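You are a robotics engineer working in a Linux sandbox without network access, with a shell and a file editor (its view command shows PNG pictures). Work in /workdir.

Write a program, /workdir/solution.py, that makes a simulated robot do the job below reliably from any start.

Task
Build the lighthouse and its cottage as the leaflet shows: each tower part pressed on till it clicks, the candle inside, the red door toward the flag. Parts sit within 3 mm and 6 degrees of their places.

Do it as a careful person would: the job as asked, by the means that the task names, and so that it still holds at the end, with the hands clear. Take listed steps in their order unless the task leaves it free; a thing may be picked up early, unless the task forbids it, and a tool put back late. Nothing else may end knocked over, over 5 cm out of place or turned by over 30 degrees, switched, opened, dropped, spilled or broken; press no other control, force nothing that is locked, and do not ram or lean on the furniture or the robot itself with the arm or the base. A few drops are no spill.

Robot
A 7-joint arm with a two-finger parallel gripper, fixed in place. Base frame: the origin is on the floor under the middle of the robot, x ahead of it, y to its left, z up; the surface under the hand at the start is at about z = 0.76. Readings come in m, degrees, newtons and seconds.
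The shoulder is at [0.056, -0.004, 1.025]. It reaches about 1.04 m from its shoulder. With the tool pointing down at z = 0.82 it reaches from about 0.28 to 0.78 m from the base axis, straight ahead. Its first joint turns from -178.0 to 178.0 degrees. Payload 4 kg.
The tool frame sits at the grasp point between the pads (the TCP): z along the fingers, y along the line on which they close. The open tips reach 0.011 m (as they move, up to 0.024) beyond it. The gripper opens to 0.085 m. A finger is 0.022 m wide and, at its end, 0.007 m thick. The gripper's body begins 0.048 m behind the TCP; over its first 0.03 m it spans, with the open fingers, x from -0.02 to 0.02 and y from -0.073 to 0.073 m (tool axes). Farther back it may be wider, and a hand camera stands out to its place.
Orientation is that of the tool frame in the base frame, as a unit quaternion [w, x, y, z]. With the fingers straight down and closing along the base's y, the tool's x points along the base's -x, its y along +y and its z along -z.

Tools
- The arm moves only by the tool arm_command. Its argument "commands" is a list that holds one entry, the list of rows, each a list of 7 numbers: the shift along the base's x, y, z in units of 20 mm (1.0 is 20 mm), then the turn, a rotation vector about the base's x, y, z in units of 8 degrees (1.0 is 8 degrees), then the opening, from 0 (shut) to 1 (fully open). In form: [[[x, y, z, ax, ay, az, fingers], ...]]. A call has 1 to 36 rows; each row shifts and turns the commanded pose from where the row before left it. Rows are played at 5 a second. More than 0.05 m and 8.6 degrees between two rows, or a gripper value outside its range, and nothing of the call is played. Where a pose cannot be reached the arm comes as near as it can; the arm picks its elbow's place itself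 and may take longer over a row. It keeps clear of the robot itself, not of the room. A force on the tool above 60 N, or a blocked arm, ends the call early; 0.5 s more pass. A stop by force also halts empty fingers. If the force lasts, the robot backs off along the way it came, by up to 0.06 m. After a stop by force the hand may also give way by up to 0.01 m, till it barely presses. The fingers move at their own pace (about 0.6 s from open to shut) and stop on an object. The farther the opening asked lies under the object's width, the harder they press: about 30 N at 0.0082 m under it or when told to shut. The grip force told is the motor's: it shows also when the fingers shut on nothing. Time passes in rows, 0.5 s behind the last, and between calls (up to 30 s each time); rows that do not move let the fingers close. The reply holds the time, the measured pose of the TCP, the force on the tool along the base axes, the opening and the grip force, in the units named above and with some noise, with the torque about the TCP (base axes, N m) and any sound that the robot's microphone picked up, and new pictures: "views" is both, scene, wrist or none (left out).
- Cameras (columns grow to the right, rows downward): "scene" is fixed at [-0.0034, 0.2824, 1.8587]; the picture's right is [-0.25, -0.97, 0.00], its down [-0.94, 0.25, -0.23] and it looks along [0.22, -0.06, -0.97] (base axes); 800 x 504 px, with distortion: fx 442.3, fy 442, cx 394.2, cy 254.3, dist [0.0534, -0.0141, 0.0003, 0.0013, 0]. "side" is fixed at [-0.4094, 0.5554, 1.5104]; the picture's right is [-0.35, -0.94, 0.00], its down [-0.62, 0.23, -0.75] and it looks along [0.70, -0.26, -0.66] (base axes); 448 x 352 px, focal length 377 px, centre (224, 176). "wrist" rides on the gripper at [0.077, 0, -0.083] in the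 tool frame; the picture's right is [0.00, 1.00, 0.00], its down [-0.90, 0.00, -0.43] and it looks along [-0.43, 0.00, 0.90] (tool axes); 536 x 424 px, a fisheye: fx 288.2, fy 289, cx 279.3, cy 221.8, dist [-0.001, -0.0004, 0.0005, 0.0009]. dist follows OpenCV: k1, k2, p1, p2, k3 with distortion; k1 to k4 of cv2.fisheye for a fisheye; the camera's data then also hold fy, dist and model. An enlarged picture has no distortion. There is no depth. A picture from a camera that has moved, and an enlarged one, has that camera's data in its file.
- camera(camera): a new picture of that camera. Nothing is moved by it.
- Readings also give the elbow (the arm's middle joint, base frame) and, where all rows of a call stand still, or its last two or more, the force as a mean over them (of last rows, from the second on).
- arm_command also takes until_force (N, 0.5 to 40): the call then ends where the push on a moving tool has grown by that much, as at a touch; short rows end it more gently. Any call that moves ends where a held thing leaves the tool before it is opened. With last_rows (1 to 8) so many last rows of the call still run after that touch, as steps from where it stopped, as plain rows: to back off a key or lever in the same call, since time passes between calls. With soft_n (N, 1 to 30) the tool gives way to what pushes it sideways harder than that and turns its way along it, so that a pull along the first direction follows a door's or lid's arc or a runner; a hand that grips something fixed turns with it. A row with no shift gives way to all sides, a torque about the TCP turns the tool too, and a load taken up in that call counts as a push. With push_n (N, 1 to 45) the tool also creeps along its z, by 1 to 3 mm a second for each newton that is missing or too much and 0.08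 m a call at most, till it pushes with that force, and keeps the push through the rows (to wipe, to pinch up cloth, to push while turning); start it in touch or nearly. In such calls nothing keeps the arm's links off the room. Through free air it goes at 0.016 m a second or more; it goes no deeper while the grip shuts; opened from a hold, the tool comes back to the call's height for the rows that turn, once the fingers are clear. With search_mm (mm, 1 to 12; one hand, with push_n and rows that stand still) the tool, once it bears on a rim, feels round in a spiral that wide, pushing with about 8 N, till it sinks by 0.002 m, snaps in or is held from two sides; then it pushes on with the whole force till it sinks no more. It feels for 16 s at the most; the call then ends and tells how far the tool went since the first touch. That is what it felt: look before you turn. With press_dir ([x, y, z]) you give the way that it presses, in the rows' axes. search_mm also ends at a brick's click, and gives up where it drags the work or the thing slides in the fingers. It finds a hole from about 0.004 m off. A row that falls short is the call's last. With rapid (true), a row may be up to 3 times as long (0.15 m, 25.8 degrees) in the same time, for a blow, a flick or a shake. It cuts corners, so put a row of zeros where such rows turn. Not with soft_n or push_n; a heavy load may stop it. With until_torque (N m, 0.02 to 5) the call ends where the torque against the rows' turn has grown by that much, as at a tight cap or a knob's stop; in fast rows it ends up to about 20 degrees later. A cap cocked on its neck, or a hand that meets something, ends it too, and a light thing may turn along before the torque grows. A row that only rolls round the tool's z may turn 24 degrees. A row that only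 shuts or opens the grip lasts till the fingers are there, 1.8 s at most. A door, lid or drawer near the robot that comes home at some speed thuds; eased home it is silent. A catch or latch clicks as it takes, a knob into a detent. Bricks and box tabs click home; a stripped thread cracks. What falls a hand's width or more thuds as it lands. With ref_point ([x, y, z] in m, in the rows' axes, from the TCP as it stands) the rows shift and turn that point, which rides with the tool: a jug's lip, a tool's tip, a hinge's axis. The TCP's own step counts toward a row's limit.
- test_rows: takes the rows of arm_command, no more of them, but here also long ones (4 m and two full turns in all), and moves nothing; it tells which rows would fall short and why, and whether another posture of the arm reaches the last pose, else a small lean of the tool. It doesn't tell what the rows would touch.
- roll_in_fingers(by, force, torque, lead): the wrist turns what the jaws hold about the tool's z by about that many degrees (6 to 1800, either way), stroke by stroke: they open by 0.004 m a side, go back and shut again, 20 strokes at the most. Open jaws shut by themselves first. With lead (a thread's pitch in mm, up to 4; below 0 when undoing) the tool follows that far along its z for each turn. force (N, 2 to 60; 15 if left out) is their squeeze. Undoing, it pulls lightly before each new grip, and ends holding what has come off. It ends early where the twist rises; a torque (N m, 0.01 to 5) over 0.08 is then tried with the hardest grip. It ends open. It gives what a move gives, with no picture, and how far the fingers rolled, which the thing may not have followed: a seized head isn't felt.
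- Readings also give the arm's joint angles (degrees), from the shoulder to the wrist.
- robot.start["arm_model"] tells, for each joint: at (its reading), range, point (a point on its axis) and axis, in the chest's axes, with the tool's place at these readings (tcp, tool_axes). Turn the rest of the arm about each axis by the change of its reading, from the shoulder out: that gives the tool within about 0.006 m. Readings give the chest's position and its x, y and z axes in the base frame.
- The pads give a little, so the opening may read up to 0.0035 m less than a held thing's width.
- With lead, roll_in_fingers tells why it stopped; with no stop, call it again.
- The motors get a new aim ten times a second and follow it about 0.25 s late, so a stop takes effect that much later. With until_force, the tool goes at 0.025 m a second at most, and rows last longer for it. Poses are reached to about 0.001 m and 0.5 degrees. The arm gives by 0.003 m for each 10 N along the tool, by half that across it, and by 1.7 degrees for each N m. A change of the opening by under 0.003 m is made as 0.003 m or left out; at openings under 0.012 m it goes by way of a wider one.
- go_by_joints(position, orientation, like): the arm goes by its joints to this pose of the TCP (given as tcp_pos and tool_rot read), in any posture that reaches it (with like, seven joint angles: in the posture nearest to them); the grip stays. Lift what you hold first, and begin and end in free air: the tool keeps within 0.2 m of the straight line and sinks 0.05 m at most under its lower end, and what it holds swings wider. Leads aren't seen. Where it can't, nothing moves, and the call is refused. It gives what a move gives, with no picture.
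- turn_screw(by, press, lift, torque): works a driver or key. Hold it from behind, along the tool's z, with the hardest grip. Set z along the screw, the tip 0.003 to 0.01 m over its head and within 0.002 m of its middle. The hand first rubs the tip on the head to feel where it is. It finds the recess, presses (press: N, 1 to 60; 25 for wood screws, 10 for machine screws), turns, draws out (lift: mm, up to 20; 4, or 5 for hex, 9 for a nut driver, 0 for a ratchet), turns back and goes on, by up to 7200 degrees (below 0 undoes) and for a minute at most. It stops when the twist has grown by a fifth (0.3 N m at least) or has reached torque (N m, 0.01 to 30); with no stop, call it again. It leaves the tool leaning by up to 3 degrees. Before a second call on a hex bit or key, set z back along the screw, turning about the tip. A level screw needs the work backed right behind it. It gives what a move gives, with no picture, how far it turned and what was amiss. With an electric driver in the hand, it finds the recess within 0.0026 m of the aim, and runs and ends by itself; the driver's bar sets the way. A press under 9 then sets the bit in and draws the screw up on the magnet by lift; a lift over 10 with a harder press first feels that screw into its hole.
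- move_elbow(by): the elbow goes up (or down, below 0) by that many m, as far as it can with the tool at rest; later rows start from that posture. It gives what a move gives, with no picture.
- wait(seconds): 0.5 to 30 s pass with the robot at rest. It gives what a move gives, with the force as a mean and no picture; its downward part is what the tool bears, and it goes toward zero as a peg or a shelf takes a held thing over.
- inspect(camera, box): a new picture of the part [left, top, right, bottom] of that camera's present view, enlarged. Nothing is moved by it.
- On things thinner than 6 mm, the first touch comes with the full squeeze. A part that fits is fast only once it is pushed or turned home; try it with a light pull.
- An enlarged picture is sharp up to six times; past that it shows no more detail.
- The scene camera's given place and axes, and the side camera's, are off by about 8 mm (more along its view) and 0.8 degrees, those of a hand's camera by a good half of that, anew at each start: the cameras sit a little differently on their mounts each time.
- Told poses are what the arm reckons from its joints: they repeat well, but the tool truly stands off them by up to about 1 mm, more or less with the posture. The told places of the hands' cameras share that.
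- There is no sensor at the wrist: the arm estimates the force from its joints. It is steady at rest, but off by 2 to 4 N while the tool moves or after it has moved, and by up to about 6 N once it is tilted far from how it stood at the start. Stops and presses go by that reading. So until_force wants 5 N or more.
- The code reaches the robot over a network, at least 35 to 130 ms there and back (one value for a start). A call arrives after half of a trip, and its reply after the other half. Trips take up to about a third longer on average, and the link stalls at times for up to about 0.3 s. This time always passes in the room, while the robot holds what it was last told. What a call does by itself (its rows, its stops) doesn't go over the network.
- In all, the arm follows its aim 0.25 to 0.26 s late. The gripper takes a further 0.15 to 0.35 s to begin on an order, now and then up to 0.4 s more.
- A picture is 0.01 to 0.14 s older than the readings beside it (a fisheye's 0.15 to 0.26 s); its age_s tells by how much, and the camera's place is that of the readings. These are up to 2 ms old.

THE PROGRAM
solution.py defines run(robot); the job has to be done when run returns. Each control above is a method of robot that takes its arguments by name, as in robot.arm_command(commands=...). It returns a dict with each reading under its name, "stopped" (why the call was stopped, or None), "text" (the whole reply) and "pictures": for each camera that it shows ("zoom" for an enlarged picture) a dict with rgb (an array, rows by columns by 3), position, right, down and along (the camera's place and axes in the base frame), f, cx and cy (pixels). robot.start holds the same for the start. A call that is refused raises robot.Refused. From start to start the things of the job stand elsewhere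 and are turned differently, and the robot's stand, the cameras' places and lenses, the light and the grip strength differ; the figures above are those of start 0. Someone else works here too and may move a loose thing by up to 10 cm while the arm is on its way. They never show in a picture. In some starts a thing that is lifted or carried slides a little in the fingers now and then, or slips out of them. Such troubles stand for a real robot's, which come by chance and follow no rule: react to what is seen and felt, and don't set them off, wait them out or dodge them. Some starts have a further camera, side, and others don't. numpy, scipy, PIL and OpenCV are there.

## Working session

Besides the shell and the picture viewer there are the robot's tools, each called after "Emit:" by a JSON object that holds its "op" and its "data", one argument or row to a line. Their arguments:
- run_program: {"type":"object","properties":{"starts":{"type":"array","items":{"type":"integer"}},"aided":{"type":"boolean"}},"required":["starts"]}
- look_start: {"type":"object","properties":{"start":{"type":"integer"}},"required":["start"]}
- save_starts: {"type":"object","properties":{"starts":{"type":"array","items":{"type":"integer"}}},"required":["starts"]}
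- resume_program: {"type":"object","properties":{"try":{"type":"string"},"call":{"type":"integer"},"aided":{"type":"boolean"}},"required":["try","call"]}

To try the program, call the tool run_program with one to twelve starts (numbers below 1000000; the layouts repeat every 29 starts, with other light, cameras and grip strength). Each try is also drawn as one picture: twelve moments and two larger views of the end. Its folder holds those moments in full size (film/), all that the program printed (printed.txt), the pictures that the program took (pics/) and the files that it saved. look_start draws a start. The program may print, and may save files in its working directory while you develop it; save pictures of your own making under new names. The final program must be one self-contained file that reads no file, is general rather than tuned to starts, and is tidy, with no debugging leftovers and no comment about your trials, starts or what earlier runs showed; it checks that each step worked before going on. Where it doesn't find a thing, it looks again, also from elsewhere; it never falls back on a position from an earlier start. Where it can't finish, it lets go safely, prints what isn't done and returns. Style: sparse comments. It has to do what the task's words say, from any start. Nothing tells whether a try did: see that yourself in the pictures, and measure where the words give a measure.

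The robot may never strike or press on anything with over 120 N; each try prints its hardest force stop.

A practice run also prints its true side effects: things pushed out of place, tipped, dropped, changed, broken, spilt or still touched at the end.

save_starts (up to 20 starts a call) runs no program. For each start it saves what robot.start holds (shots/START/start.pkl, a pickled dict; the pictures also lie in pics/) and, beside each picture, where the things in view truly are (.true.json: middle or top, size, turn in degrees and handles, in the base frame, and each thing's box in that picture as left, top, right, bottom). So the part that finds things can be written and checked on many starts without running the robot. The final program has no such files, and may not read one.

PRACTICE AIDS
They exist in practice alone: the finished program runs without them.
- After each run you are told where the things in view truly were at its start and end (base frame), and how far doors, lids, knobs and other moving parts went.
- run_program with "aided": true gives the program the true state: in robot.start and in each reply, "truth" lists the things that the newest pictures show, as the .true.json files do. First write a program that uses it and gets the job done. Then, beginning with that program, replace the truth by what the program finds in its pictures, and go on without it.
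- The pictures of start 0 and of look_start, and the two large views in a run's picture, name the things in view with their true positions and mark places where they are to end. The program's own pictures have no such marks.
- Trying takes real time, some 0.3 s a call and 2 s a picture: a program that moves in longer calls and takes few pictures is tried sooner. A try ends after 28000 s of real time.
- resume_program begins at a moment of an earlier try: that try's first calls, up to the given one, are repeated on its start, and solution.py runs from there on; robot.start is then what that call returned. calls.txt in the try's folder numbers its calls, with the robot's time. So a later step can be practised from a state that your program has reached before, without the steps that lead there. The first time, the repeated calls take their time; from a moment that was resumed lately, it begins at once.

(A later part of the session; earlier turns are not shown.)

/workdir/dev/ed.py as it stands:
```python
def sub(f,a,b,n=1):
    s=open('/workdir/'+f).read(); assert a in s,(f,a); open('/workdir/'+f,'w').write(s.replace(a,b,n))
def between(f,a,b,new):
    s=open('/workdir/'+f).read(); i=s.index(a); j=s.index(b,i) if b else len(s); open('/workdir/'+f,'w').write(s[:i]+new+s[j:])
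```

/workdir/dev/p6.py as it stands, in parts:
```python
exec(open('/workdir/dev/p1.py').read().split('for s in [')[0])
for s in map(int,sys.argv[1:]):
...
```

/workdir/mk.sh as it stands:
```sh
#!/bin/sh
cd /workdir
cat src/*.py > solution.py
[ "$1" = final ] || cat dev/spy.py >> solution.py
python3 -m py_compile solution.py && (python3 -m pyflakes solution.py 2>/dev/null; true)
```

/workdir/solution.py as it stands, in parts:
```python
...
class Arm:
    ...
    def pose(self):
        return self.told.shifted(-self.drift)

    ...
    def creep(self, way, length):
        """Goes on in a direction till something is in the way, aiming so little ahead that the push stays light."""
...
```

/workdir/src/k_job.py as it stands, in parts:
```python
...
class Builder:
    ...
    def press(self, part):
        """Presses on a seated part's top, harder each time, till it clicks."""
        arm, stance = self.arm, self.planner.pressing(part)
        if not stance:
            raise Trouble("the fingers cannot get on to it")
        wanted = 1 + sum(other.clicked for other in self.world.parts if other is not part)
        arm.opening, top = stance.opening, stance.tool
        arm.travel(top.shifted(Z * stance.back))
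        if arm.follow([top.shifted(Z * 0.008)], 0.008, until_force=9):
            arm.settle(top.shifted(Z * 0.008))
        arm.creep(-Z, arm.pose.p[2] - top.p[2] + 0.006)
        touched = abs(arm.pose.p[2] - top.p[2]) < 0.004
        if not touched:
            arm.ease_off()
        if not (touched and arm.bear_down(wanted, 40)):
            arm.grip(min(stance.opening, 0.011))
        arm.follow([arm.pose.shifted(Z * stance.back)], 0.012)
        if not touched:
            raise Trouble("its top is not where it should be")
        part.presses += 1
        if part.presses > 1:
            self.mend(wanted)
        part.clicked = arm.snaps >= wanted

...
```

Emit:
{"op": "run_program", "data": {
  "starts": [3017,59,2103,2099,3040,2040,2065,2052,2102,2113,2005,2030],
  "aided": true
}}

```text
start 3017: the program ran to its end; ended at 951 s after 611 calls; force stops 0; side effects: none; picture: runs/066_start3017/film.png
truly, at the start (base frame, m): rocky island middle [0.479, 0.396, 0.78], turned -37.0 degrees; battery candle middle [0.66, 0.108, 0.785], turned 155.0 degrees; white cottage middle [0.689, 0.198, 0.787], turned -149.0 degrees; blue cottage roof middle [0.724, 0.036, 0.782], turned 50.0 degrees; yellow flag pole middle [0.791, 0.105, 0.77], turned 72.0 degrees; large white storey middle [0.351, 0.623, 0.788], turned -43.0 degrees; large red storey middle [0.198, 0.643, 0.788], turned 170.0 degrees; small white storey middle [0.161, 0.722, 0.788], turned -149.0 degrees; small red storey middle [0.298, 0.467, 0.787], turned -80.0 degrees; blue gallery middle [0.175, 0.529, 0.779], turned -133.0 degrees; clear lantern middle [0.717, 0.287, 0.788], turned 13.0 degrees; red dome middle [0.587, 0.12, 0.788], turned -135.0 degrees; tower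 board middle [0.255, 0.631, 0.764], turned -43.0 degrees
truly, at the end (base frame, m): rocky island middle [0.479, 0.396, 0.78], turned -37.0 degrees; battery candle middle [0.448, 0.435, 0.957], turned 176.0 degrees; white cottage middle [0.521, 0.372, 0.808], turned -37.0 degrees; blue cottage roof middle [0.521, 0.373, 0.833], turned 143.0 degrees; yellow flag pole middle [0.475, 0.337, 0.822], turned -37.0 degrees; large white storey middle [0.447, 0.435, 0.814], turned -37.0 degrees; large red storey middle [0.447, 0.435, 0.846], turned 134.0 degrees; small white storey middle [0.447, 0.435, 0.878], turned 143.0 degrees; small red storey middle [0.447, 0.435, 0.91], turned -170.0 degrees; blue gallery middle [0.447, 0.435, 0.935], turned -139.0 degrees; clear lantern middle [0.447, 0.435, 0.96], turned 36.0 degrees; red dome middle [0.447, 0.435, 0.99], turned -112.0 degrees; cottage board middle [0.691, 0.175, 0.775], turned -45.0 degrees; lighthouse leaflet middle [0.664, 0.566, 0.893], turned -45.0 degrees; tower board middle [0.255, 0.631, 0.764], turned -43.0 degrees

start 59: the program ran to its end; ended at 986 s after 621 calls; force stops 0; side effects: none; picture: runs/066_start59/film.png
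truly, at the start (base frame, m): rocky island middle [0.479, 0.396, 0.78], turned -37.0 degrees; battery candle middle [0.66, 0.108, 0.785], turned 155.0 degrees; white cottage middle [0.689, 0.198, 0.787], turned -149.0 degrees; blue cottage roof middle [0.724, 0.036, 0.782], turned 50.0 degrees; yellow flag pole middle [0.791, 0.105, 0.77], turned 72.0 degrees; large white storey middle [0.351, 0.623, 0.788], turned -43.0 degrees; large red storey middle [0.198, 0.643, 0.788], turned 170.0 degrees; small white storey middle [0.161, 0.722, 0.788], turned -149.0 degrees; small red storey middle [0.298, 0.467, 0.787], turned -80.0 degrees; blue gallery middle [0.175, 0.529, 0.779], turned -133.0 degrees; clear lantern middle [0.717, 0.287, 0.788], turned 13.0 degrees; red dome middle [0.587, 0.12, 0.788], turned -135.0 degrees; tower board middle [0.255, 0.631, 0.764], turned -43.0 degrees
truly, at the end (base frame, m): rocky island middle [0.479, 0.396, 0.78], turned -37.0 degrees; battery candle middle [0.447, 0.435, 0.957], turned -180.0 degrees; white cottage middle [0.522, 0.372, 0.808], turned -37.0 degrees; blue cottage roof middle [0.522, 0.372, 0.833], turned 143.0 degrees; yellow flag pole middle [0.475, 0.337, 0.822], turned -37.0 degrees; large white storey middle [0.447, 0.435, 0.814], turned -37.0 degrees; large red storey middle [0.447, 0.435, 0.846], turned 133.0 degrees; small white storey middle [0.447, 0.435, 0.878], turned 144.0 degrees; small red storey middle [0.447, 0.435, 0.91], turned -174.0 degrees; blue gallery middle [0.447, 0.435, 0.935], turned -139.0 degrees; clear lantern middle [0.447, 0.435, 0.96], turned 37.0 degrees; red dome middle [0.447, 0.435, 0.99], turned -112.0 degrees; cottage board middle [0.691, 0.175, 0.775], turned -45.0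 degrees; lighthouse leaflet middle [0.664, 0.566, 0.893], turned -45.0 degrees; tower board middle [0.255, 0.631, 0.764], turned -43.0 degrees

start 2103: the program ran to its end; ended at 916 s after 606 calls; force stops 0; side effects: none; picture: runs/066_start2103/film.png
truly, at the start (base frame, m): rocky island middle [0.463, 0.439, 0.78], turned -38.0 degrees; battery candle middle [0.667, 0.255, 0.785], turned 140.0 degrees; white cottage middle [0.719, 0.09, 0.787], turned -37.0 degrees; blue cottage roof middle [0.758, 0.15, 0.782], turned 117.0 degrees; yellow flag pole middle [0.785, 0.232, 0.773], turned -22.0 degrees; large white storey middle [0.366, 0.617, 0.788], turned -101.0 degrees; large red storey middle [0.131, 0.715, 0.788], turned 77.0 degrees; small white storey middle [0.191, 0.577, 0.786], turned -87.0 degrees; small red storey middle [0.257, 0.523, 0.786], turned -111.0 degrees; blue gallery middle [0.259, 0.662, 0.781], turned -79.0 degrees; clear lantern middle [0.624, 0.296, 0.788], turned -150.0 degrees; red dome middle [0.631, 0.149, 0.788], turned -8.0 degrees; tower board middle [0.259, 0.694, 0.764], turned -42.0 degrees
truly, at the end (base frame, m): rocky island middle [0.463, 0.439, 0.78], turned -38.0 degrees; battery candle middle [0.433, 0.478, 0.957], turned 178.0 degrees; white cottage middle [0.505, 0.413, 0.808], turned -39.0 degrees; blue cottage roof middle [0.505, 0.413, 0.833], turned 142.0 degrees; yellow flag pole middle [0.458, 0.379, 0.822], turned -39.0 degrees; large white storey middle [0.433, 0.478, 0.814], turned -129.0 degrees; large red storey middle [0.433, 0.478, 0.846], turned 54.0 degrees; small white storey middle [0.433, 0.478, 0.878], turned -128.0 degrees; small red storey middle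 [0.433, 0.478, 0.91], turned -135.0 degrees; blue gallery middle [0.433, 0.478, 0.935], turned -104.0 degrees; clear lantern middle [0.433, 0.478, 0.96], turned -130.0 degrees; red dome middle [0.433, 0.478, 0.99], turned 29.0 degrees; cottage board middle [0.687, 0.232, 0.775], turned -46.0 degrees; lighthouse leaflet middle [0.664, 0.636, 0.893], turned -45.0 degrees; tower board middle [0.259, 0.694, 0.764], turned -42.0 degrees

start 2099: the program ran to its end; ended at 833 s after 541 calls; force stops 0; side effects: none; picture: runs/066_start2099/film.png
truly, at the start (base frame, m): rocky island middle [0.45, 0.385, 0.78], turned -103.0 degrees; battery candle middle [0.713, 0.015, 0.785], turned 92.0 degrees; white cottage middle [0.544, 0.184, 0.787], turned -98.0 degrees; blue cottage roof middle [0.743, 0.121, 0.782], turned 135.0 degrees; yellow flag pole middle [0.662, 0.21, 0.773], turned -83.0 degrees; large white storey middle [0.33, 0.548, 0.788], turned -148.0 degrees; large red storey middle [0.152, 0.663, 0.788], turned 103.0 degrees; small white storey middle [0.184, 0.58, 0.788], turned -53.0 degrees; small red storey middle [0.213, 0.484, 0.788], turned 103.0 degrees; blue gallery middle [0.245, 0.62, 0.781], turned -45.0 degrees; clear lantern middle [0.631, 0.319, 0.786], turned 143.0 degrees; red dome middle [0.754, 0.232, 0.788], turned 157.0 degrees; tower board middle [0.245, 0.62, 0.764], turned -45.0 degrees
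truly, at the end (base frame, m): rocky island middle [0.45, 0.385, 0.78], turned -103.0 degrees; battery candle middle [0.473, 0.429, 0.957], turned 139.0 degrees; white cottage middle [0.445, 0.336, 0.808], turned -103.0 degrees; blue cottage roof middle [0.445, 0.336, 0.833], turned 77.0 degrees; yellow flag pole middle [0.394, 0.365, 0.822], turned -103.0 degrees; large white storey middle [0.472, 0.429, 0.814], turned 167.0 degrees; large red storey middle [0.472, 0.429, 0.846], turned 72.0 degrees; small white storey middle [0.472, 0.429, 0.878], turned -104.0 degrees; small red storey middle [0.472, 0.429, 0.91], turned 90.0 degrees; blue gallery middle [0.472, 0.429, 0.935], turned -73.0 degrees; clear lantern middle [0.472, 0.429, 0.96], turned -121.0 degrees; red dome middle [0.472, 0.429, 0.99], turned -170.0 degrees; cottage board middle [0.691, 0.175, 0.775], turned -45.0 degrees; lighthouse leaflet middle [0.664, 0.566, 0.893], turned -45.0 degrees; tower board middle [0.245, 0.62, 0.764], turned -45.0 degrees

start 3040: the program ran to its end; ended at 952 s after 605 calls; force stops 0; side effects: none; picture: runs/066_start3040/film.png
truly, at the start (base frame, m): rocky island middle [0.417, 0.436, 0.78], turned -126.0 degrees; battery candle middle [0.573, 0.115, 0.785], turned -41.0 degrees; white cottage middle [0.624, 0.257, 0.787], turned 3.0 degrees; blue cottage roof middle [0.645, 0.105, 0.782], turned 60.0 degrees; yellow flag pole middle [0.799, 0.201, 0.776], turned -174.0 degrees; large white storey middle [0.281, 0.658, 0.788], turned -45.0 degrees; large red storey middle [0.067, 0.693, 0.788], turned -82.0 degrees; small white storey middle [0.128, 0.786, 0.788], turned 40.0 degrees; small red storey middle [0.211, 0.526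, 0.788], turned -22.0 degrees; blue gallery middle [0.154, 0.624, 0.781], turned -113.0 degrees; clear lantern middle [0.542, 0.324, 0.788], turned -1.0 degrees; red dome middle [0.543, 0.2, 0.788], turned 150.0 degrees; cottage board middle [0.616, 0.239, 0.775], turned -46.0 degrees
truly, at the end (base frame, m): rocky island middle [0.417, 0.436, 0.78], turned -126.0 degrees; battery candle middle [0.455, 0.469, 0.957], turned -23.0 degrees; white cottage middle [0.394, 0.393, 0.808], turned -125.0 degrees; blue cottage roof middle [0.394, 0.393, 0.833], turned 55.0 degrees; yellow flag pole middle [0.358, 0.439, 0.822], turned -125.0 degrees; large white storey middle [0.455, 0.469, 0.814], turned -36.0 degrees; large red storey middle [0.455, 0.469, 0.846], turned -133.0 degrees; small white storey middle [0.455, 0.469, 0.878], turned -35.0 degrees; small red storey middle [0.455, 0.469, 0.91], turned -58.0 degrees; blue gallery middle [0.455, 0.469, 0.935], turned -149.0 degrees; clear lantern middle [0.455, 0.469, 0.96], turned 8.0 degrees; red dome middle [0.455, 0.469, 0.99], turned 174.0 degrees; cottage board middle [0.616, 0.239, 0.775], turned -46.0 degrees; lighthouse leaflet middle [0.594, 0.636, 0.893], turned -45.0 degrees; tower board middle [0.185, 0.669, 0.764], turned -45.0 degrees

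start 2040: the program ran to its end; ended at 1009 s after 664 calls; force stops 0; side effects: none; picture: runs/066_start2040/film.png
truly, at the start (base frame, m): rocky island middle [0.526, 0.442, 0.78], turned -44.0 degrees; battery candle middle [0.74, 0.036, 0.785], turned 54.0 degrees; white cottage middle [0.781, 0.301, 0.787], turned 88.0 degrees; blue cottage roof middle [0.709, 0.209, 0.782], turned 87.0 degrees; yellow flag pole middle [0.861, 0.128, 0.766], turned -82.0 degrees; large white storey middle [0.382, 0.605, 0.788], turned 119.0 degrees; large red storey middle [0.347, 0.527, 0.785], turned -38.0 degrees; small white storey middle [0.227, 0.792, 0.788], turned 158.0 degrees; small red storey middle [0.292, 0.579, 0.788], turned -46.0 degrees; blue gallery middle [0.193, 0.639, 0.781], turned 160.0 degrees; clear lantern middle [0.644, 0.274, 0.788], turned 95.0 degrees; red dome middle [0.634, 0.116, 0.785], turned 6.0 degrees; tower board middle [0.283, 0.674, 0.764], turned -46.0 degrees
truly, at the end (base frame, m): rocky island middle [0.526, 0.442, 0.78], turned -44.0 degrees; battery candle middle [0.499, 0.483, 0.957], turned 101.0 degrees; white cottage middle [0.566, 0.413, 0.808], turned -44.0 degrees; blue cottage roof middle [0.566, 0.413, 0.833], turned 136.0 degrees; yellow flag pole middle [0.515, 0.383, 0.822], turned -44.0 degrees; large white storey middle [0.499, 0.484, 0.814], turned 137.0 degrees; large red storey middle [0.499, 0.484, 0.846], turned -110.0 degrees; small white storey middle [0.499, 0.484, 0.878], turned 136.0 degrees; small red storey middle [0.499, 0.484, 0.91], turned -59.0 degrees; blue gallery middle [0.499, 0.484, 0.935], turned 131.0 degrees; clear lantern middle [0.499, 0.484, 0.96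], turned 112.0 degrees; red dome middle [0.499, 0.484, 0.99], turned -67.0 degrees; lighthouse leaflet middle [0.7, 0.601, 0.893], turned -45.0 degrees; cottage board middle [0.726, 0.21, 0.775], turned -45.0 degrees; tower board middle [0.283, 0.674, 0.764], turned -46.0 degrees

start 2065: the program ran to its end; ended at 942 s after 618 calls; force stops 0; side effects: none; picture: runs/066_start2065/film.png
truly, at the start (base frame, m): rocky island middle [0.415, 0.415, 0.78], turned -44.0 degrees; battery candle middle [0.476, 0.174, 0.785], turned 132.0 degrees; white cottage middle [0.624, 0.203, 0.787], turned -83.0 degrees; blue cottage roof middle [0.679, 0.101, 0.782], turned 118.0 degrees; yellow flag pole middle [0.698, 0.242, 0.773], turned 38.0 degrees; large white storey middle [0.296, 0.565, 0.788], turned 107.0 degrees; large red storey middle [0.068, 0.553, 0.787], turned -73.0 degrees; small white storey middle [0.207, 0.669, 0.788], turned -5.0 degrees; small red storey middle [0.001, 0.63, 0.786], turned -9.0 degrees; blue gallery middle [0.075, 0.676, 0.781], turned -38.0 degrees; clear lantern middle [0.534, 0.264, 0.785], turned 33.0 degrees; red dome middle [0.52, 0.123, 0.788], turned -162.0 degrees; cottage board middle [0.633, 0.158, 0.775], turned -47.0 degrees; lighthouse leaflet middle [0.594, 0.565, 0.893], turned -45.0 degrees; striped menu card middle [0.871, 0.229, 0.799], turned -76.0 degrees
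truly, at the end (base frame, m): rocky island middle [0.415, 0.415, 0.78], turned -44.0 degrees; battery candle middle [0.389, 0.458, 0.957], turned 151.0 degrees; white cottage middle [0.454, 0.385, 0.808], turned -45.0 degrees; blue cottage roof middle [0.454, 0.385, 0.833], turned 135.0 degrees; yellow flag pole middle [0.403, 0.356, 0.822], turned -43.0 degrees; large white storey middle [0.389, 0.457, 0.814], turned 136.0 degrees; large red storey middle [0.389, 0.457, 0.846], turned -71.0 degrees; small white storey middle [0.389, 0.457, 0.878], turned -44.0 degrees; small red storey middle [0.389, 0.457, 0.91], turned 8.0 degrees; blue gallery middle [0.389, 0.457, 0.935], turned -83.0 degrees; clear lantern middle [0.389, 0.457, 0.96], turned 125.0 degrees; red dome middle [0.389, 0.457, 0.99], turned -130.0 degrees; lighthouse leaflet middle [0.594, 0.565, 0.893], turned -45.0 degrees; cottage board middle [0.633, 0.158, 0.775], turned -47.0 degrees; tower board middle [0.177, 0.626, 0.764], turned -47.0 degrees

start 2052: the program ran to its end; ended at 879 s after 571 calls; force stops 0; side effects: none; picture: runs/066_start2052/film.png
truly, at the start (base frame, m): rocky island middle [0.35, 0.418, 0.78], turned -161.0 degrees; battery candle middle [0.57, 0.359, 0.785], turned 75.0 degrees; white cottage middle [0.574, 0.242, 0.787], turned -120.0 degrees; blue cottage roof middle [0.726, 0.145, 0.779], turned 41.0 degrees; yellow flag pole middle [0.619, 0.182, 0.773], turned -43.0 degrees; large white storey middle [0.145, 0.65, 0.788], turned -171.0 degrees; large red storey middle [0.051, 0.736, 0.788], turned 72.0 degrees; small white storey middle [0.205, 0.574, 0.788], turned 75.0 degrees; small red storey middle [0.041, 0.596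, 0.788], turned 122.0 degrees; blue gallery middle [0.11, 0.532, 0.781], turned -14.0 degrees; clear lantern middle [0.529, 0.321, 0.788], turned 149.0 degrees; red dome middle [0.427, 0.188, 0.787], turned 12.0 degrees; tower board middle [0.109, 0.656, 0.764], turned -44.0 degrees
truly, at the end (base frame, m): rocky island middle [0.35, 0.418, 0.78], turned -161.0 degrees; battery candle middle [0.4, 0.422, 0.957], turned 109.0 degrees; white cottage middle [0.306, 0.397, 0.808], turned -161.0 degrees; blue cottage roof middle [0.306, 0.397, 0.833], turned 19.0 degrees; yellow flag pole middle [0.303, 0.455, 0.822], turned -161.0 degrees; large white storey middle [0.4, 0.423, 0.814], turned -161.0 degrees; large red storey middle [0.4, 0.423, 0.846], turned 31.0 degrees; small white storey middle [0.4, 0.423, 0.878], turned 20.0 degrees; small red storey middle [0.4, 0.423, 0.91], turned 80.0 degrees; blue gallery middle [0.4, 0.423, 0.935], turned -42.0 degrees; clear lantern middle [0.4, 0.423, 0.96], turned 168.0 degrees; red dome middle [0.4, 0.423, 0.99], turned 15.0 degrees; cottage board middle [0.585, 0.21, 0.775], turned -45.0 degrees; lighthouse leaflet middle [0.558, 0.601, 0.893], turned -45.0 degrees; tower board middle [0.109, 0.656, 0.764], turned -44.0 degrees

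start 2102: the program ran to its end; ended at 967 s after 623 calls; force stops 0; side effects: none; picture: runs/066_start2102/film.png
truly, at the start (base frame, m): rocky island middle [0.321, 0.409, 0.78], turned 122.0 degrees; battery candle middle [0.429, 0.259, 0.78], turned 51.0 degrees; white cottage middle [0.669, 0.262, 0.787], turned -67.0 degrees; blue cottage roof middle [0.61, 0.056, 0.782], turned -36.0 degrees; yellow flag pole middle [0.699, 0.192, 0.773], turned -82.0 degrees; large white storey middle [0.222, 0.62, 0.788], turned -53.0 degrees; large red storey middle [0.026, 0.612, 0.788], turned -1.0 degrees; small white storey middle [0.128, 0.751, 0.788], turned -45.0 degrees; small red storey middle [0.093, 0.52, 0.787], turned -1.0 degrees; blue gallery middle [0.139, 0.656, 0.781], turned -45.0 degrees; clear lantern middle [0.466, 0.201, 0.788], turned -21.0 degrees; red dome middle [0.536, 0.164, 0.788], turned -147.0 degrees; tower board middle [0.139, 0.656, 0.764], turned -45.0 degrees; lighthouse leaflet middle [0.558, 0.601, 0.893], turned -45.0 degrees
truly, at the end (base frame, m): rocky island middle [0.321, 0.41, 0.78], turned 122.0 degrees; battery candle middle [0.336, 0.362, 0.957], turned 148.0 degrees; white cottage middle [0.291, 0.448, 0.808], turned 122.0 degrees; blue cottage roof middle [0.291, 0.448, 0.833], turned -58.0 degrees; yellow flag pole middle [0.346, 0.463, 0.822], turned 123.0 degrees; large white storey middle [0.337, 0.362, 0.814], turned -60.0 degrees; large red storey middle [0.337, 0.362, 0.846], turned -48.0 degrees; small white storey middle [0.337, 0.362, 0.878], turned -62.0 degrees; small red storey middle [0.337, 0.362, 0.91], turned 8.0 degrees; blue gallery middle [0.337, 0.362, 0.935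], turned -72.0 degrees; clear lantern middle [0.337, 0.362, 0.96], turned -3.0 degrees; red dome middle [0.337, 0.362, 0.99], turned -120.0 degrees; lighthouse leaflet middle [0.558, 0.601, 0.893], turned -45.0 degrees; tower board middle [0.139, 0.656, 0.764], turned -45.0 degrees; cottage board middle [0.59, 0.194, 0.775], turned -52.0 degrees; striped menu card middle [0.274, 0.848, 0.802], turned -10.0 degrees

start 2113: the program ran to its end; ended at 1016 s after 662 calls; force stops 0; side effects: none; picture: runs/066_start2113/film.png
truly, at the start (base frame, m): rocky island middle [0.365, 0.413, 0.78], turned -138.0 degrees; battery candle middle [0.518, 0.373, 0.772], turned 43.0 degrees; white cottage middle [0.625, 0.302, 0.787], turned 145.0 degrees; blue cottage roof middle [0.63, 0.112, 0.782], turned 16.0 degrees; yellow flag pole middle [0.703, 0.151, 0.77], turned 54.0 degrees; large white storey middle [0.206, 0.605, 0.788], turned 121.0 degrees; large red storey middle [-0.006, 0.706, 0.786], turned 40.0 degrees; small white storey middle [0.126, 0.743, 0.788], turned -44.0 degrees; small red storey middle [0.109, 0.546, 0.788], turned 119.0 degrees; blue gallery middle [0.139, 0.647, 0.781], turned -44.0 degrees; clear lantern middle [0.446, 0.279, 0.786], turned 32.0 degrees; red dome middle [0.473, 0.167, 0.788], turned -102.0 degrees; tower board middle [0.139, 0.647, 0.764], turned -44.0 degrees
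truly, at the end (base frame, m): rocky island middle [0.366, 0.413, 0.78], turned -138.0 degrees; battery candle middle [0.41, 0.436, 0.957], turned 52.0 degrees; white cottage middle [0.333, 0.376, 0.808], turned -138.0 degrees; blue cottage roof middle [0.333, 0.376, 0.833], turned -138.0 degrees; yellow flag pole middle [0.308, 0.428, 0.822], turned -139.0 degrees; large white storey middle [0.409, 0.436, 0.813], turned 132.0 degrees; large red storey middle [0.409, 0.436, 0.846], turned -41.0 degrees; small white storey middle [0.409, 0.436, 0.878], turned -49.0 degrees; small red storey middle [0.409, 0.436, 0.91], turned 86.0 degrees; blue gallery middle [0.409, 0.436, 0.935], turned -76.0 degrees; clear lantern middle [0.409, 0.436, 0.959], turned 119.0 degrees; red dome middle [0.409, 0.436, 0.99], turned -90.0 degrees; cottage board middle [0.585, 0.212, 0.775], turned -46.0 degrees; lighthouse leaflet middle [0.558, 0.601, 0.893], turned -45.0 degrees; tower board middle [0.139, 0.647, 0.764], turned -44.0 degrees

start 2005: the program ran to its end; ended at 900 s after 582 calls; force stops 0; side effects: none; picture: runs/066_start2005/film.png
truly, at the start (base frame, m): rocky island middle [0.468, 0.393, 0.78], turned -23.0 degrees; battery candle middle [0.647, 0.204, 0.785], turned 131.0 degrees; white cottage middle [0.774, 0.146, 0.787], turned 75.0 degrees; blue cottage roof middle [0.693, 0.043, 0.782], turned -88.0 degrees; yellow flag pole middle [0.615, 0.17, 0.773], turned -149.0 degrees; large white storey middle [0.328, 0.567, 0.788], turned 77.0 degrees; large red storey middle [0.073, 0.64, 0.786], turned 87.0 degrees; small white storey middle [0.207, 0.751, 0.788], turned -131.0 degrees; small red storey middle [0.242, 0.464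, 0.788], turned 7.0 degrees; blue gallery middle [0.245, 0.626, 0.781], turned -47.0 degrees; clear lantern middle [0.7, 0.24, 0.788], turned 52.0 degrees; red dome middle [0.607, 0.074, 0.786], turned -142.0 degrees; cottage board middle [0.707, 0.156, 0.775], turned -49.0 degrees
truly, at the end (base frame, m): rocky island middle [0.468, 0.393, 0.78], turned -23.0 degrees; battery candle middle [0.428, 0.423, 0.957], turned 153.0 degrees; white cottage middle [0.516, 0.38, 0.808], turned -23.0 degrees; blue cottage roof middle [0.516, 0.38, 0.833], turned -23.0 degrees; yellow flag pole middle [0.479, 0.334, 0.822], turned -23.0 degrees; large white storey middle [0.429, 0.423, 0.813], turned 67.0 degrees; large red storey middle [0.429, 0.423, 0.846], turned 112.0 degrees; small white storey middle [0.429, 0.423, 0.878], turned 157.0 degrees; small red storey middle [0.429, 0.423, 0.91], turned -15.0 degrees; blue gallery middle [0.429, 0.423, 0.935], turned -83.0 degrees; clear lantern middle [0.429, 0.423, 0.959], turned 77.0 degrees; red dome middle [0.429, 0.423, 0.99], turned -134.0 degrees; lighthouse leaflet middle [0.664, 0.566, 0.893], turned -45.0 degrees; cottage board middle [0.707, 0.156, 0.775], turned -49.0 degrees; tower board middle [0.245, 0.626, 0.764], turned -47.0 degrees

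start 2030: the program ran to its end; ended at 865 s after 585 calls; force stops 0; side effects: none; picture: runs/066_start2030/film.png
truly, at the start (base frame, m): rocky island middle [0.407, 0.308, 0.78], turned -50.0 degrees; battery candle middle [0.672, 0.184, 0.785], turned 149.0 degrees; white cottage middle [0.725, 0.123, 0.787], turned 138.0 degrees; blue cottage roof middle [0.629, -0.065, 0.782], turned 73.0 degrees; yellow flag pole middle [0.625, 0.124, 0.773], turned -46.0 degrees; large white storey middle [0.283, 0.545, 0.788], turned -46.0 degrees; large red storey middle [0.043, 0.581, 0.788], turned 36.0 degrees; small white storey middle [0.118, 0.691, 0.786], turned 85.0 degrees; small red storey middle [0.144, 0.446, 0.788], turned 69.0 degrees; blue gallery middle [0.188, 0.557, 0.781], turned -46.0 degrees; clear lantern middle [0.584, 0.168, 0.788], turned -144.0 degrees; red dome middle [0.571, 0.047, 0.788], turned 141.0 degrees; lighthouse leaflet middle [0.594, 0.495, 0.893], turned -45.0 degrees; cottage board middle [0.635, 0.092, 0.775], turned -45.0 degrees
truly, at the end (base frame, m): rocky island middle [0.407, 0.308, 0.78], turned -50.0 degrees; battery candle middle [0.385, 0.353, 0.957], turned 174.0 degrees; white cottage middle [0.443, 0.274, 0.808], turned -50.0 degrees; blue cottage roof middle [0.443, 0.274, 0.833], turned 130.0 degrees; yellow flag pole middle [0.39, 0.251, 0.822], turned -48.0 degrees; large white storey middle [0.385, 0.352, 0.814], turned -50.0 degrees; large red storey middle [0.385, 0.352, 0.846], turned -14.0 degrees; small white storey middle [0.385, 0.352, 0.878], turned 41.0 degrees; small red storey middle [0.385, 0.352, 0.91], turned 35.0 degrees; blue gallery middle [0.385, 0.352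, 0.935], turned -80.0 degrees; clear lantern middle [0.385, 0.352, 0.96], turned -119.0 degrees; red dome middle [0.385, 0.352, 0.99], turned 149.0 degrees; cottage board middle [0.635, 0.092, 0.775], turned -45.0 degrees; lighthouse leaflet middle [0.594, 0.495, 0.893], turned -45.0 degrees; tower board middle [0.188, 0.557, 0.764], turned -46.0 degrees
```

```bash
cd /workdir && cp -r src src_bak12 && for d in runs/066_*; do echo "$d $(grep -h 'of 11' $d/printed.txt) $(grep -h FINAL $d/printed.txt | cut -c17-)"; grep -h "TROUBLE\|LOST\|FEEL\|MEND\|MET\|REFUSED\|press False\|pop\|thud" $d/printed.txt | cut -c1-150; done
```

```text
runs/066_start2005 11 of 11 parts are in place and 7 joints have clicked. cot 1/-0/0/0 fla 2/-1/0/0 roo 1/0/0/0 lws 2/-1/0/0 lrs 2/0/0/0 sws 2/0/0/0 srs 2/0/0/0 gal 2/1/0/0 can 1/0/0/0 lan 2/-0/0/0 dom 2/-0/0/0
 115  208    FEEL True 2 [ 0.8 -1.4 15.4] [ 0.3 -1.2 10.4] F [ 2.1 -1.5 -0.3]
 408  645    FEEL True 2 [-0.1 -0.3  6.2] [-1.3 -1.6  2. ] F [2.7 1.  3.1]
runs/066_start2030 11 of 11 parts are in place and 7 joints have clicked. cot 2/-0/0/0 fla 1/-1/0/2 roo 2/0/0/0 lws 2/0/0/0 lrs 2/0/0/0 sws 2/0/0/1 srs 2/0/0/0 gal 2/1/0/0 can 1/0/0/0 lan 2/1/0/0 dom 2/-0/0/0
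 104  175    FEEL True 2 [-0.1  0.3 15.2] [-2.3  1.2 11.5] F [ 6.5  1.4 -2.6]
runs/066_start2040 11 of 11 parts are in place and 7 joints have clicked. cot 1/-0/0/0 fla 2/-1/0/0 roo 1/0/0/0 lws 1/0/0/1 lrs 1/0/0/0 sws 1/0/0/0 srs 1/0/0/0 gal 1/1/0/0 can 2/0/0/0 lan 1/1/0/0 dom 1/-0/0/0
runs/066_start2052 11 of 11 parts are in place and 7 joints have clicked. cot 1/-0/0/0 fla 1/-1/0/0 roo 1/0/0/0 lws 1/0/0/0 lrs 1/0/0/0 sws 1/0/0/1 srs 1/0/0/0 gal 1/1/0/0 can 1/0/0/0 lan 1/1/0/0 dom 1/-0/0/0
  40   92 TROUBLE in travel : the arm was stopped on its way
 148  256 TROUBLE in attempt : it has moved
 154  266  LOST roof
runs/066_start2065 11 of 11 parts are in place and 7 joints have clicked. cot 2/-0/0/-1 fla 1/-1/0/1 roo 2/0/0/-1 lws 2/0/0/0 lrs 2/0/0/0 sws 2/0/0/0 srs 2/0/0/0 gal 2/1/0/0 can 1/0/0/0 lan 2/1/0/0 dom 2/-0/0/0
 441  679    FEEL True 4 [ 0.8 -0.3  6.9] [ 0.1 -0.2  2.5] F [ 2.1 -0.4  0.8]
 539  822    FEEL True 8 [0.1 1.1 6.5] [-1.  -1.3  1.3] F [-0.4  0.1  2.9]
runs/066_start2099 11 of 11 parts are in place and 7 joints have clicked. cot 1/-0/0/0 fla 1/-1/0/0 roo 1/0/0/0 lws 2/0/0/0 lrs 2/0/0/0 sws 2/0/0/-1 srs 2/0/0/0 gal 2/1/0/0 can 1/0/0/0 lan 2/1/0/0 dom 2/-0/0/0
runs/066_start2102 11 of 11 parts are in place and 7 joints have clicked. cot 1/-0/0/0 fla 0/-1/0/1 roo 1/0/0/0 lws 1/0/0/-2 lrs 1/0/0/0 sws 1/0/0/-4 srs 1/0/0/0 gal 1/1/0/0 can 1/0/0/0 lan 1/1/0/0 dom 1/-0/0/0
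 309  495 TROUBLE in attempt : its top is not where it should be
runs/066_start2103 11 of 11 parts are in place and 7 joints have clicked. cot 2/-0/0/-1 fla 2/-1/0/-1 roo 2/0/0/0 lws 2/0/0/-1 lrs 2/0/0/0 sws 2/0/0/0 srs 2/0/0/0 gal 2/1/0/0 can 2/0/0/0 lan 2/1/0/0 dom 2/-0/0/0
 198  331    FEEL True 2 [ 0.  -0.1  6.2] [-1.2 -0.9  0.9] F [ 0.8 -0.2  0.3]
 366  572   MET at [-4.3 -2.2  4.8] F [0.8 0.5 0.7]
 367  573 TROUBLE in attempt : something is in the way
runs/066_start2113 11 of 11 parts are in place and 7 joints have clicked. cot 2/-0/0/0 fla 1/-1/0/-1 roo 2/0/0/0 lws 2/-1/0/0 lrs 2/0/0/0 sws 2/0/0/-1 srs 2/0/0/0 gal 2/1/0/0 can 1/0/0/0 lan 2/-0/0/0 dom 2/-0/0/0
  50  100 TROUBLE in attempt : it has moved
  56  109  LOST cottage
runs/066_start3017 11 of 11 parts are in place and 7 joints have clicked. cot 1/-0/0/0 fla 1/-1/0/0 roo 1/0/0/0 lws 1/0/0/0 lrs 1/0/0/0 sws 1/0/0/0 srs 1/0/0/0 gal 1/1/0/0 can 1/0/0/0 lan 1/1/0/0 dom 1/-0/0/0
runs/066_start3040 11 of 11 parts are in place and 7 joints have clicked. cot 0/-0/0/1 fla 1/-1/0/1 roo 0/0/0/1 lws 1/0/0/0 lrs 1/0/0/0 sws 1/0/0/1 srs 1/0/0/0 gal 1/1/0/0 can 1/0/0/0 lan 1/1/0/0 dom 1/-0/0/0
 105  190 REFUSED go_by_joints it found no way there; nothing moved
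 467  731    FEEL True 8 [-0.1  0.8  3.5] [-2.1 -1.6 -1.3] F [0.3 2.2 0.6]
 484  758    stop: None heard: pop F [-1.0, -0.2, 4.2] gap 0.0308
 485  759  press False 5
 510  794  MEND large white storey
 530  834  MEND large red storey
runs/066_start59 11 of 11 parts are in place and 7 joints have clicked. cot 1/-0/0/0 fla 1/-1/0/0 roo 1/0/0/0 lws 1/0/0/0 lrs 1/0/0/0 sws 1/0/0/1 srs 1/0/0/0 gal 1/1/0/0 can 1/0/0/0 lan 1/1/0/0 dom 1/-0/0/0
  41   90 TROUBLE in attempt : it has moved
  47  100  LOST cottage
```

```bash
cd /workdir && sed -n 1,14p runs/066_start2052/printed.txt | cut -c1-200; echo; grep -B9 -A14 "its top is not" runs/066_start2102/printed.txt | cut -c1-200; echo; grep -B5 -A12 "MET at" runs/066_start2103/printed.txt | cut -c1-200
```

```text
   0    0 == cottage
  17   23 gauge True [-1.5  1.6  0. ] -0.1 cast [ 1.4 -2.4] mount [-0.3  0.2 -0.2] [ 5.   1.3 -9. ]
  32   42 survey 50s boards 2 holder True missing []
  38   82  confirm roof True d[ 1.5 -0.7  0.1] tilt 15.6/16 yaw 41/41.0 0.59
  40   92    stop: row 29: the arm was blocked (arm near the robot's body) heard: None F [3.0, 1.5, -2.0] gap 0.0851
  40   92 TROUBLE in travel : the arm was stopped on its way
  46  101  confirm cottage True d[ 1.  -0.4  0.4] tilt 0.1/0 yaw -120/-120.0 0.52
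  46  101  to_seat w40 pitch 0 tip [0. 0. 8.] | tilt 0 roll 37 op 58 c0.00 | tilt 0 roll -34 op 58 c0.00 | 0.55 0.1s
  52  112  reach d[ 1.  -0.4  0.5] tilt 0.2/0 yaw -120/-120.0 tool err [-0.1 -0.2 -0.3] F [3.4 0.2 0.7] q [ 16.  51. -16.  78.  15.  54.  24.]
  53  114  took gap 40.0
  57  118  island True [ 0.1 -0.3  0.1] -0.1 0.75
  58  118  grasp change [-0.6 -0.5  0.6] [-0.4  1.  -0. ] 0.62 d[ 0.1 -0.5 -0.4] tilt 0.8/0 yaw -161/-161.0
  61  122  grasp change [-0.2  0.1 -0.2] [-0. -0. -0.] 0.61 d[-0.1 -0.5  0. ] tilt 0.1/1 yaw -161/-161.0
  62  123  lined up [ 0.   0.1 13.3] 0.3 F [3.3 1.2 0.3]

 283  458  grasp change [ 0.1 -0.1  0.1] [-0.1  0.1 -0. ] 0.62 d[-0.6 -1.5  0.7] tilt 0.4/0 yaw -42/-47.0
 285  460  lined up [ 0.4  0.  10.9] 0.5 F [-0.4  1.4 -0.8]
 287  464    creep [ 0.8 -0.8  0.9] 0.2 F [-1.3 -3.4  8.7]
 287  464  slid True [ 0.8 -0.8  0.9] F [-1.3 -3.4  8.7]
 290  469 == large red storey
 296  477   refit True [0.1 0.4 2. ] 0.1
 296  477  confirm large red storey True d[-0.6 -1.6  1.7] tilt 0.8/0 yaw 122/-48.0 0.43 seat [0.4 1.2 0.8 0. ]
 296  477  pressing tilt 0 roll 0 c0.00
 306  492    creep [ 0.6  0.6 -4.1] 0.3 F [-3.5  0.7  3.8]
 309  495 TROUBLE in attempt : its top is not where it should be
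 309  495 == large red storey
 315  503   refit True [0.4 0.7 1.7] 0.1
 315  503  confirm large red storey True d[ 0.6 -0.5  0.8] tilt 0.3/0 yaw 122/-48.0 0.43 seat [0.5 0.7 0.3 0. ]
 315  503  pressing tilt 0 roll 0 c0.00
 326  519    creep [ 0.1 -0.1 -3.4] 0.2 F [-1.6 -0.2  6.4]
 327  521    push 20 [ 0.1 -0.1 -3.4] -> [ 0.3 -0.5 -3.8] 0.2 F [-2.1  2.3 20.7] gap 0.0
 328  523    stop: None heard: snap F [-2.0, 1.6, 25.8] gap 0.0
 328  523    push 25 [ 0.3 -0.5 -3.8] -> [ 0.1 -0.8 -4.7] 0.2 F [-2.   1.6 25.8] gap 0.0
 329  524    eased [ 0.2 -0.9 -4.6] F [-1.2  2.   4.1]
 330  525  press True 2
 330  525 == small white storey
 336  534  confirm small white storey True d[ 0.4 -3.6  0.6] tilt 0.4/0 yaw 47/-45.0 0.37
 336  534  to_seat w48 pitch 15 tip [ 2.  1. 10.] | tilt 15 roll -18 op 66 c0.00 | tilt 15 roll 0 op 66 c0.00 | 1.21 0.1s
 345  547  reach d[ 0.7 -3.4  0. ] tilt 0.2/0 yaw 47/-45.0 tool err [-0.   0.1 -0.1] F [-1.8  1.6  1.2] q [ 84.  65.  -9.  44.  17.  59. -32.]

 351  550    push 25 [-0.5  0.4 -0.9] -> [-0.7  0.1 -1.8] 0.2 F [ 1.  -0.1 23.4] gap 0.0
 353  553  press True 3
 353  553 == small red storey
 359  562  confirm small red storey True d[-1.   1.3  0.8] tilt 20.4/20 yaw -2/-111.0 0.58
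 359  562  to_seat w44 pitch 0 tip [ 0.  0. 10.] | tilt 20 roll -19 op 62 c0.00 | tilt 0 roll 4 op 62 c0.00 | 0.61 0.0s
 366  572   MET at [-4.3 -2.2  4.8] F [0.8 0.5 0.7]
 367  573 TROUBLE in attempt : something is in the way
 367  573 == small red storey
 373  579  scan 1 [254.3 519.5 768.4] []
 379  588  confirm small red storey True d[-1.   1.2  1.1] tilt 20.4/20 yaw -2/-111.0 0.56
 379  588  to_seat w44 pitch 0 tip [ 0.  0. 10.] | tilt 20 roll 11 op 62 c0.00 | tilt 0 roll 4 op 62 c0.00 | 0.75 0.0s
 386  599  reach d[-1.   1.3  1. ] tilt 20.5/20 yaw -2/-111.0 tool err [-0.2 -0.7  0.4] F [ 1.2 -0.5  1.1] q [ 74.  40.  -0. 104.  29.  19. -25.]
 387  600  took gap 43.9
 391  605  island True [-0.1 -0.   0.6] -0.3 0.78
 392  605  grasp change [-0.1  0.1 -0.1] [0.5 0.2 0. ] 0.62 d[-0.5  0.9  0.2] tilt 0.5/1 yaw -24/-136.0
 395  609  grasp change [-0.2 -0.  -0.2] [-0.1 -0.1 -0. ] 0.62 d[-0.5  1.5  0.9] tilt 0.1/0 yaw -23/-136.0
 400  614  lined up [ 0.4 -0.2 11.6] 0.3 F [-0.7  0.7  1. ]
 402  618    creep [0.2 0.2 1.3] 0.5 F [-1.3 -0.5  9.1]
```

```bash
cd /workdir && grep -h "gauge\|refit\|island\|confirm" runs/066_start2102/printed.txt | cut -c1-140 | head -48; for d in runs/066_*; do echo -n "$d "; grep -A1 "pressing tilt" $d/printed.txt | grep creep | sed 's/.*creep \[//; s/\].*//' | awk '{printf "%s ",$3}'; echo; done
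```

```text
  18   23 gauge True [-0.3  0.1  1.4] 0.1 cast [-2.5 -1.1] mount [-0.1  0.4 -0.1] [-1.8  4.3 -0.3]
  44   94  confirm cottage True d[-0.3 -0.3  0.2] tilt 0.4/0 yaw -66/-67.0 0.48
  57  117  island True [ 0.3 -0.2 -0.4] 0.2 0.69
  76  141   refit True [-0.1 -0.   1.2] -0.0
  76  141  confirm cottage True d[ 0.2 -1.8  1.5] tilt 1.1/0 yaw 122/122.0 0.49 seat [ 0.3 -0.2  1.1  0. ]
  82  150  confirm flag True d[-0.1 -0.1 -0.3] tilt 90.1/90 yaw -82/-82.0 0.45
 113  196  confirm flag True d[-1.  -1.3  3.5] tilt 93.5/90 yaw 32/29.0 0.37
 126  223  island True [2.2 0.6 1.1] 0.2 0.66
 145  251   refit True [0.5 0.1 1.3] -0.1
 145  251  confirm flag True d[-0.3 -2.4  1.2] tilt 0.4/0 yaw -123/-122.0 0.43 seat [  1.2  -1.    0.4 114.9]
 165  284   refit True [ 0.5 -0.3  0.5] -0.4
 165  284  confirm flag True d[ 1.2 -2.5 -1.6] tilt 0.1/0 yaw 123/123.0 0.46 seat [ 1.  -2.9  0.1  1.4]
 171  295   refit True [ 0.2 -0.7  0.3] -0.1
 171  295  confirm cottage True d[ 0.2 -2.   1.2] tilt 1.3/0 yaw 122/122.0 0.46 seat [0.6 0.4 1.3 0.2]
 177  304  confirm roof True d[-0.8 -0.1  1. ] tilt 0.7/0 yaw 144/-36.0 0.43
 190  325  island True [-0.1  0.3  0.1] -0.0 0.66
 210  350   refit True [ 0.6 -0.8 -0.2] -0.2
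 210  350  confirm roof True d[-0.8 -1.  -0. ] tilt 0.8/0 yaw -58/-58.0 0.41 seat [1.6 0.2 0.8 0.3]
 218  365  confirm large white storey True d[ 0.5 -2.4  1. ] tilt 0.3/0 yaw 39/-53.0 0.46
 231  384  island True [0.1 0.8 1.4] -0.3 0.69
 248  406   refit True [-0.1  0.7  1.6] 0.0
 248  406  confirm large white storey True d[-0.5 -1.4  1.2] tilt 0.3/0 yaw 121/-60.0 0.57 seat [0.4 1.1 0.3 0.8]
 265  434  confirm large red storey True d[ 1.  -3.2  1.5] tilt 0.2/0 yaw -0/-1.0 0.58
 279  455  island True [-1.3  1.4  1.1] 0.1 0.72
 296  477   refit True [0.1 0.4 2. ] 0.1
 296  477  confirm large red storey True d[-0.6 -1.6  1.7] tilt 0.8/0 yaw 122/-48.0 0.43 seat [0.4 1.2 0.8 0. ]
 315  503   refit True [0.4 0.7 1.7] 0.1
 315  503  confirm large red storey True d[ 0.6 -0.5  0.8] tilt 0.3/0 yaw 122/-48.0 0.43 seat [0.5 0.7 0.3 0. ]
 336  534  confirm small white storey True d[ 0.4 -3.6  0.6] tilt 0.4/0 yaw 47/-45.0 0.37
 350  555  island True [-0.2  0.3  0.9] -0.0 0.66
 366  576   refit True [ 0.9 -0.   1.2] 0.0
 366  576  confirm small white storey True d[ 0.2 -0.9  0.8] tilt 0.3/0 yaw -149/-62.0 0.40 seat [0.3 1.1 0.3 1.4]
 382  602  confirm small red storey True d[ 0.8 -2.7  0.3] tilt 22.5/23 yaw -6/-1.0 0.47
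 396  628  island True [-0.4 -0.1  0.9] 0.1 0.74
 416  653   refit True [ 0.7 -0.2  0.9] 0.1
 416  653  confirm small red storey True d[ 0.  -1.6  0.4] tilt 0.8/0 yaw 122/8.0 0.41 seat [0.3 1.  0.8 0. ]
 436  683  confirm gallery True d[ 0.2 -3.  -0.7] tilt 0.8/0 yaw -0/-45.0 0.41
 448  702  island True [-0.7  0.2  0.5] 0.1 0.75
 466  726   refit True [-0.3 -0.2  0.8] 0.3
 466  726  confirm gallery True d[-1.  -1.5  0.4] tilt 1.7/0 yaw -28/-73.0 0.37 seat [0.5 1.6 1.7 0. ]
 483  753  confirm candle True d[-0.1 -0.8  1.3] tilt 26.3/27 yaw 0/51.0 0.37
 498  776  island True [-0.2  0.6  1. ] 0.2 0.69
 516  799   refit True [ 0.1 -0.2  0.3] -0.0
 516  799  confirm candle True d[-0.6 -1.   0.8] tilt 3.9/0 yaw 123/148.0 0.38 seat [0.2 1.  3.9 0. ]
 522  810  confirm lantern True d[-0.4 -0.4  1.2] tilt 0.7/0 yaw -0/-21.0 0.52
 535  830  island True [-0.4 -0.4  0.6] 0.1 0.67
 555  856   refit True [ 0.1 -0.3  0.6] -0.0
 555  856  confirm lantern True d[-0.4 -1.   0.4] tilt 0.7/0 yaw 122/-3.0 0.55 seat [1.  1.6 0.7 0. ]
runs/066_start2005 -0.5 0.1 -0.7 -0.3 0.9 -0.7 -0.5 
runs/066_start2030 -0.8 -0.6 -0.4 -0.7 0.8 -0.6 -0.9 
runs/066_start2040 -0.5 -0.5 -0.9 -0.6 0.9 -0.8 -0.8 
runs/066_start2052 -0.7 -0.7 -0.7 -0.6 1.1 -1. -0.3 
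runs/066_start2065 -1.3 -1.2 -0.6 -1.1 0.3 -1. -0.6 
runs/066_start2099 -0.4 -0. 0.1 -0.4 1.4 -1.1 -0.6 
runs/066_start2102 -4. -4.1 -3.4 -3.1 -2.5 -1.7 -2.5 -2.5 
runs/066_start2103 -0.1 -0.1 -0.7 -0.2 1. -0.5 -0.5 
runs/066_start2113 -1.1 -0.8 -0.2 -0.7 0.7 -0.5 -0.2 
runs/066_start3017 0.1 -0.2 -1. -0.7 0.8 -0.5 -0.5 
runs/066_start3040 -0.5 -0.9 -0.9 -0.7 0.9 -0.5 -0.6 -0.4 
runs/066_start59 -0.1 -0.5 -0.7 -0.5 1.1 -0.5 -0.7 
```

```bash
cd /workdir && cat > /tmp/e.py <<'E'
import sys; sys.path.insert(0,'/workdir/dev')
from ed import *
f='src/k_job.py'
sub(f,'''        arm.creep(-Z, arm.pose.p[2] - top.p[2] + 0.006)
        touched = abs(arm.pose.p[2] - top.p[2]) < 0.004
''','''        arm.creep(-Z, arm.pose.p[2] - top.p[2] + 0.009)
        touched = -0.0065 < arm.pose.p[2] - top.p[2] < 0.004
''')
E
python3 /tmp/e.py; ./mk.sh final; awk 'length>120' solution.py; head -30 solution.py; grep -n "print(" solution.py; wc -l solution.py; cp solution.py solution_v067.py; python3 -c "print([(6003+k,(6003+k)%29) for k in (0,1,2,3,4,8,9,10,14,15,16,24)])"
```

```text
"""Builds the toy lighthouse of the leaflet, guided by the hand camera."""
import contextlib
import functools
import itertools

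import cv2
import numpy as np
from scipy.ndimage import map_coordinates
from scipy.optimize import least_squares
from scipy.spatial import ConvexHull, KDTree
from scipy.spatial.transform import Rotation

MM = 0.001
X, Y, Z = np.eye(3)


# ---------------------------------------------------------------- geometry

def unit(v):
    v = np.asarray(v, float)
    return v / np.maximum(np.linalg.norm(v, axis=-1, keepdims=True), 1e-12)


def spin(vector):
    return cv2.Rodrigues(np.asarray(vector, float))[0]


def turn(axis, degrees):
    return spin(unit(axis) * np.radians(degrees))

2127:        print(f"Stopped, {trouble}.")
2130:            print(f"Not in place: the {part.name}.")
2132:            print(f"In place, but not heard to click: the {part.name}.")
2134:    print(f"{placed} of {len(parts)} parts are in place and {builder.arm.snaps} joints have clicked.")
2134 solution.py
[(6003, 0), (6004, 1), (6005, 2), (6006, 3), (6007, 4), (6011, 8), (6012, 9), (6013, 10), (6017, 14), (6018, 15), (6019, 16), (6027, 24)]
```

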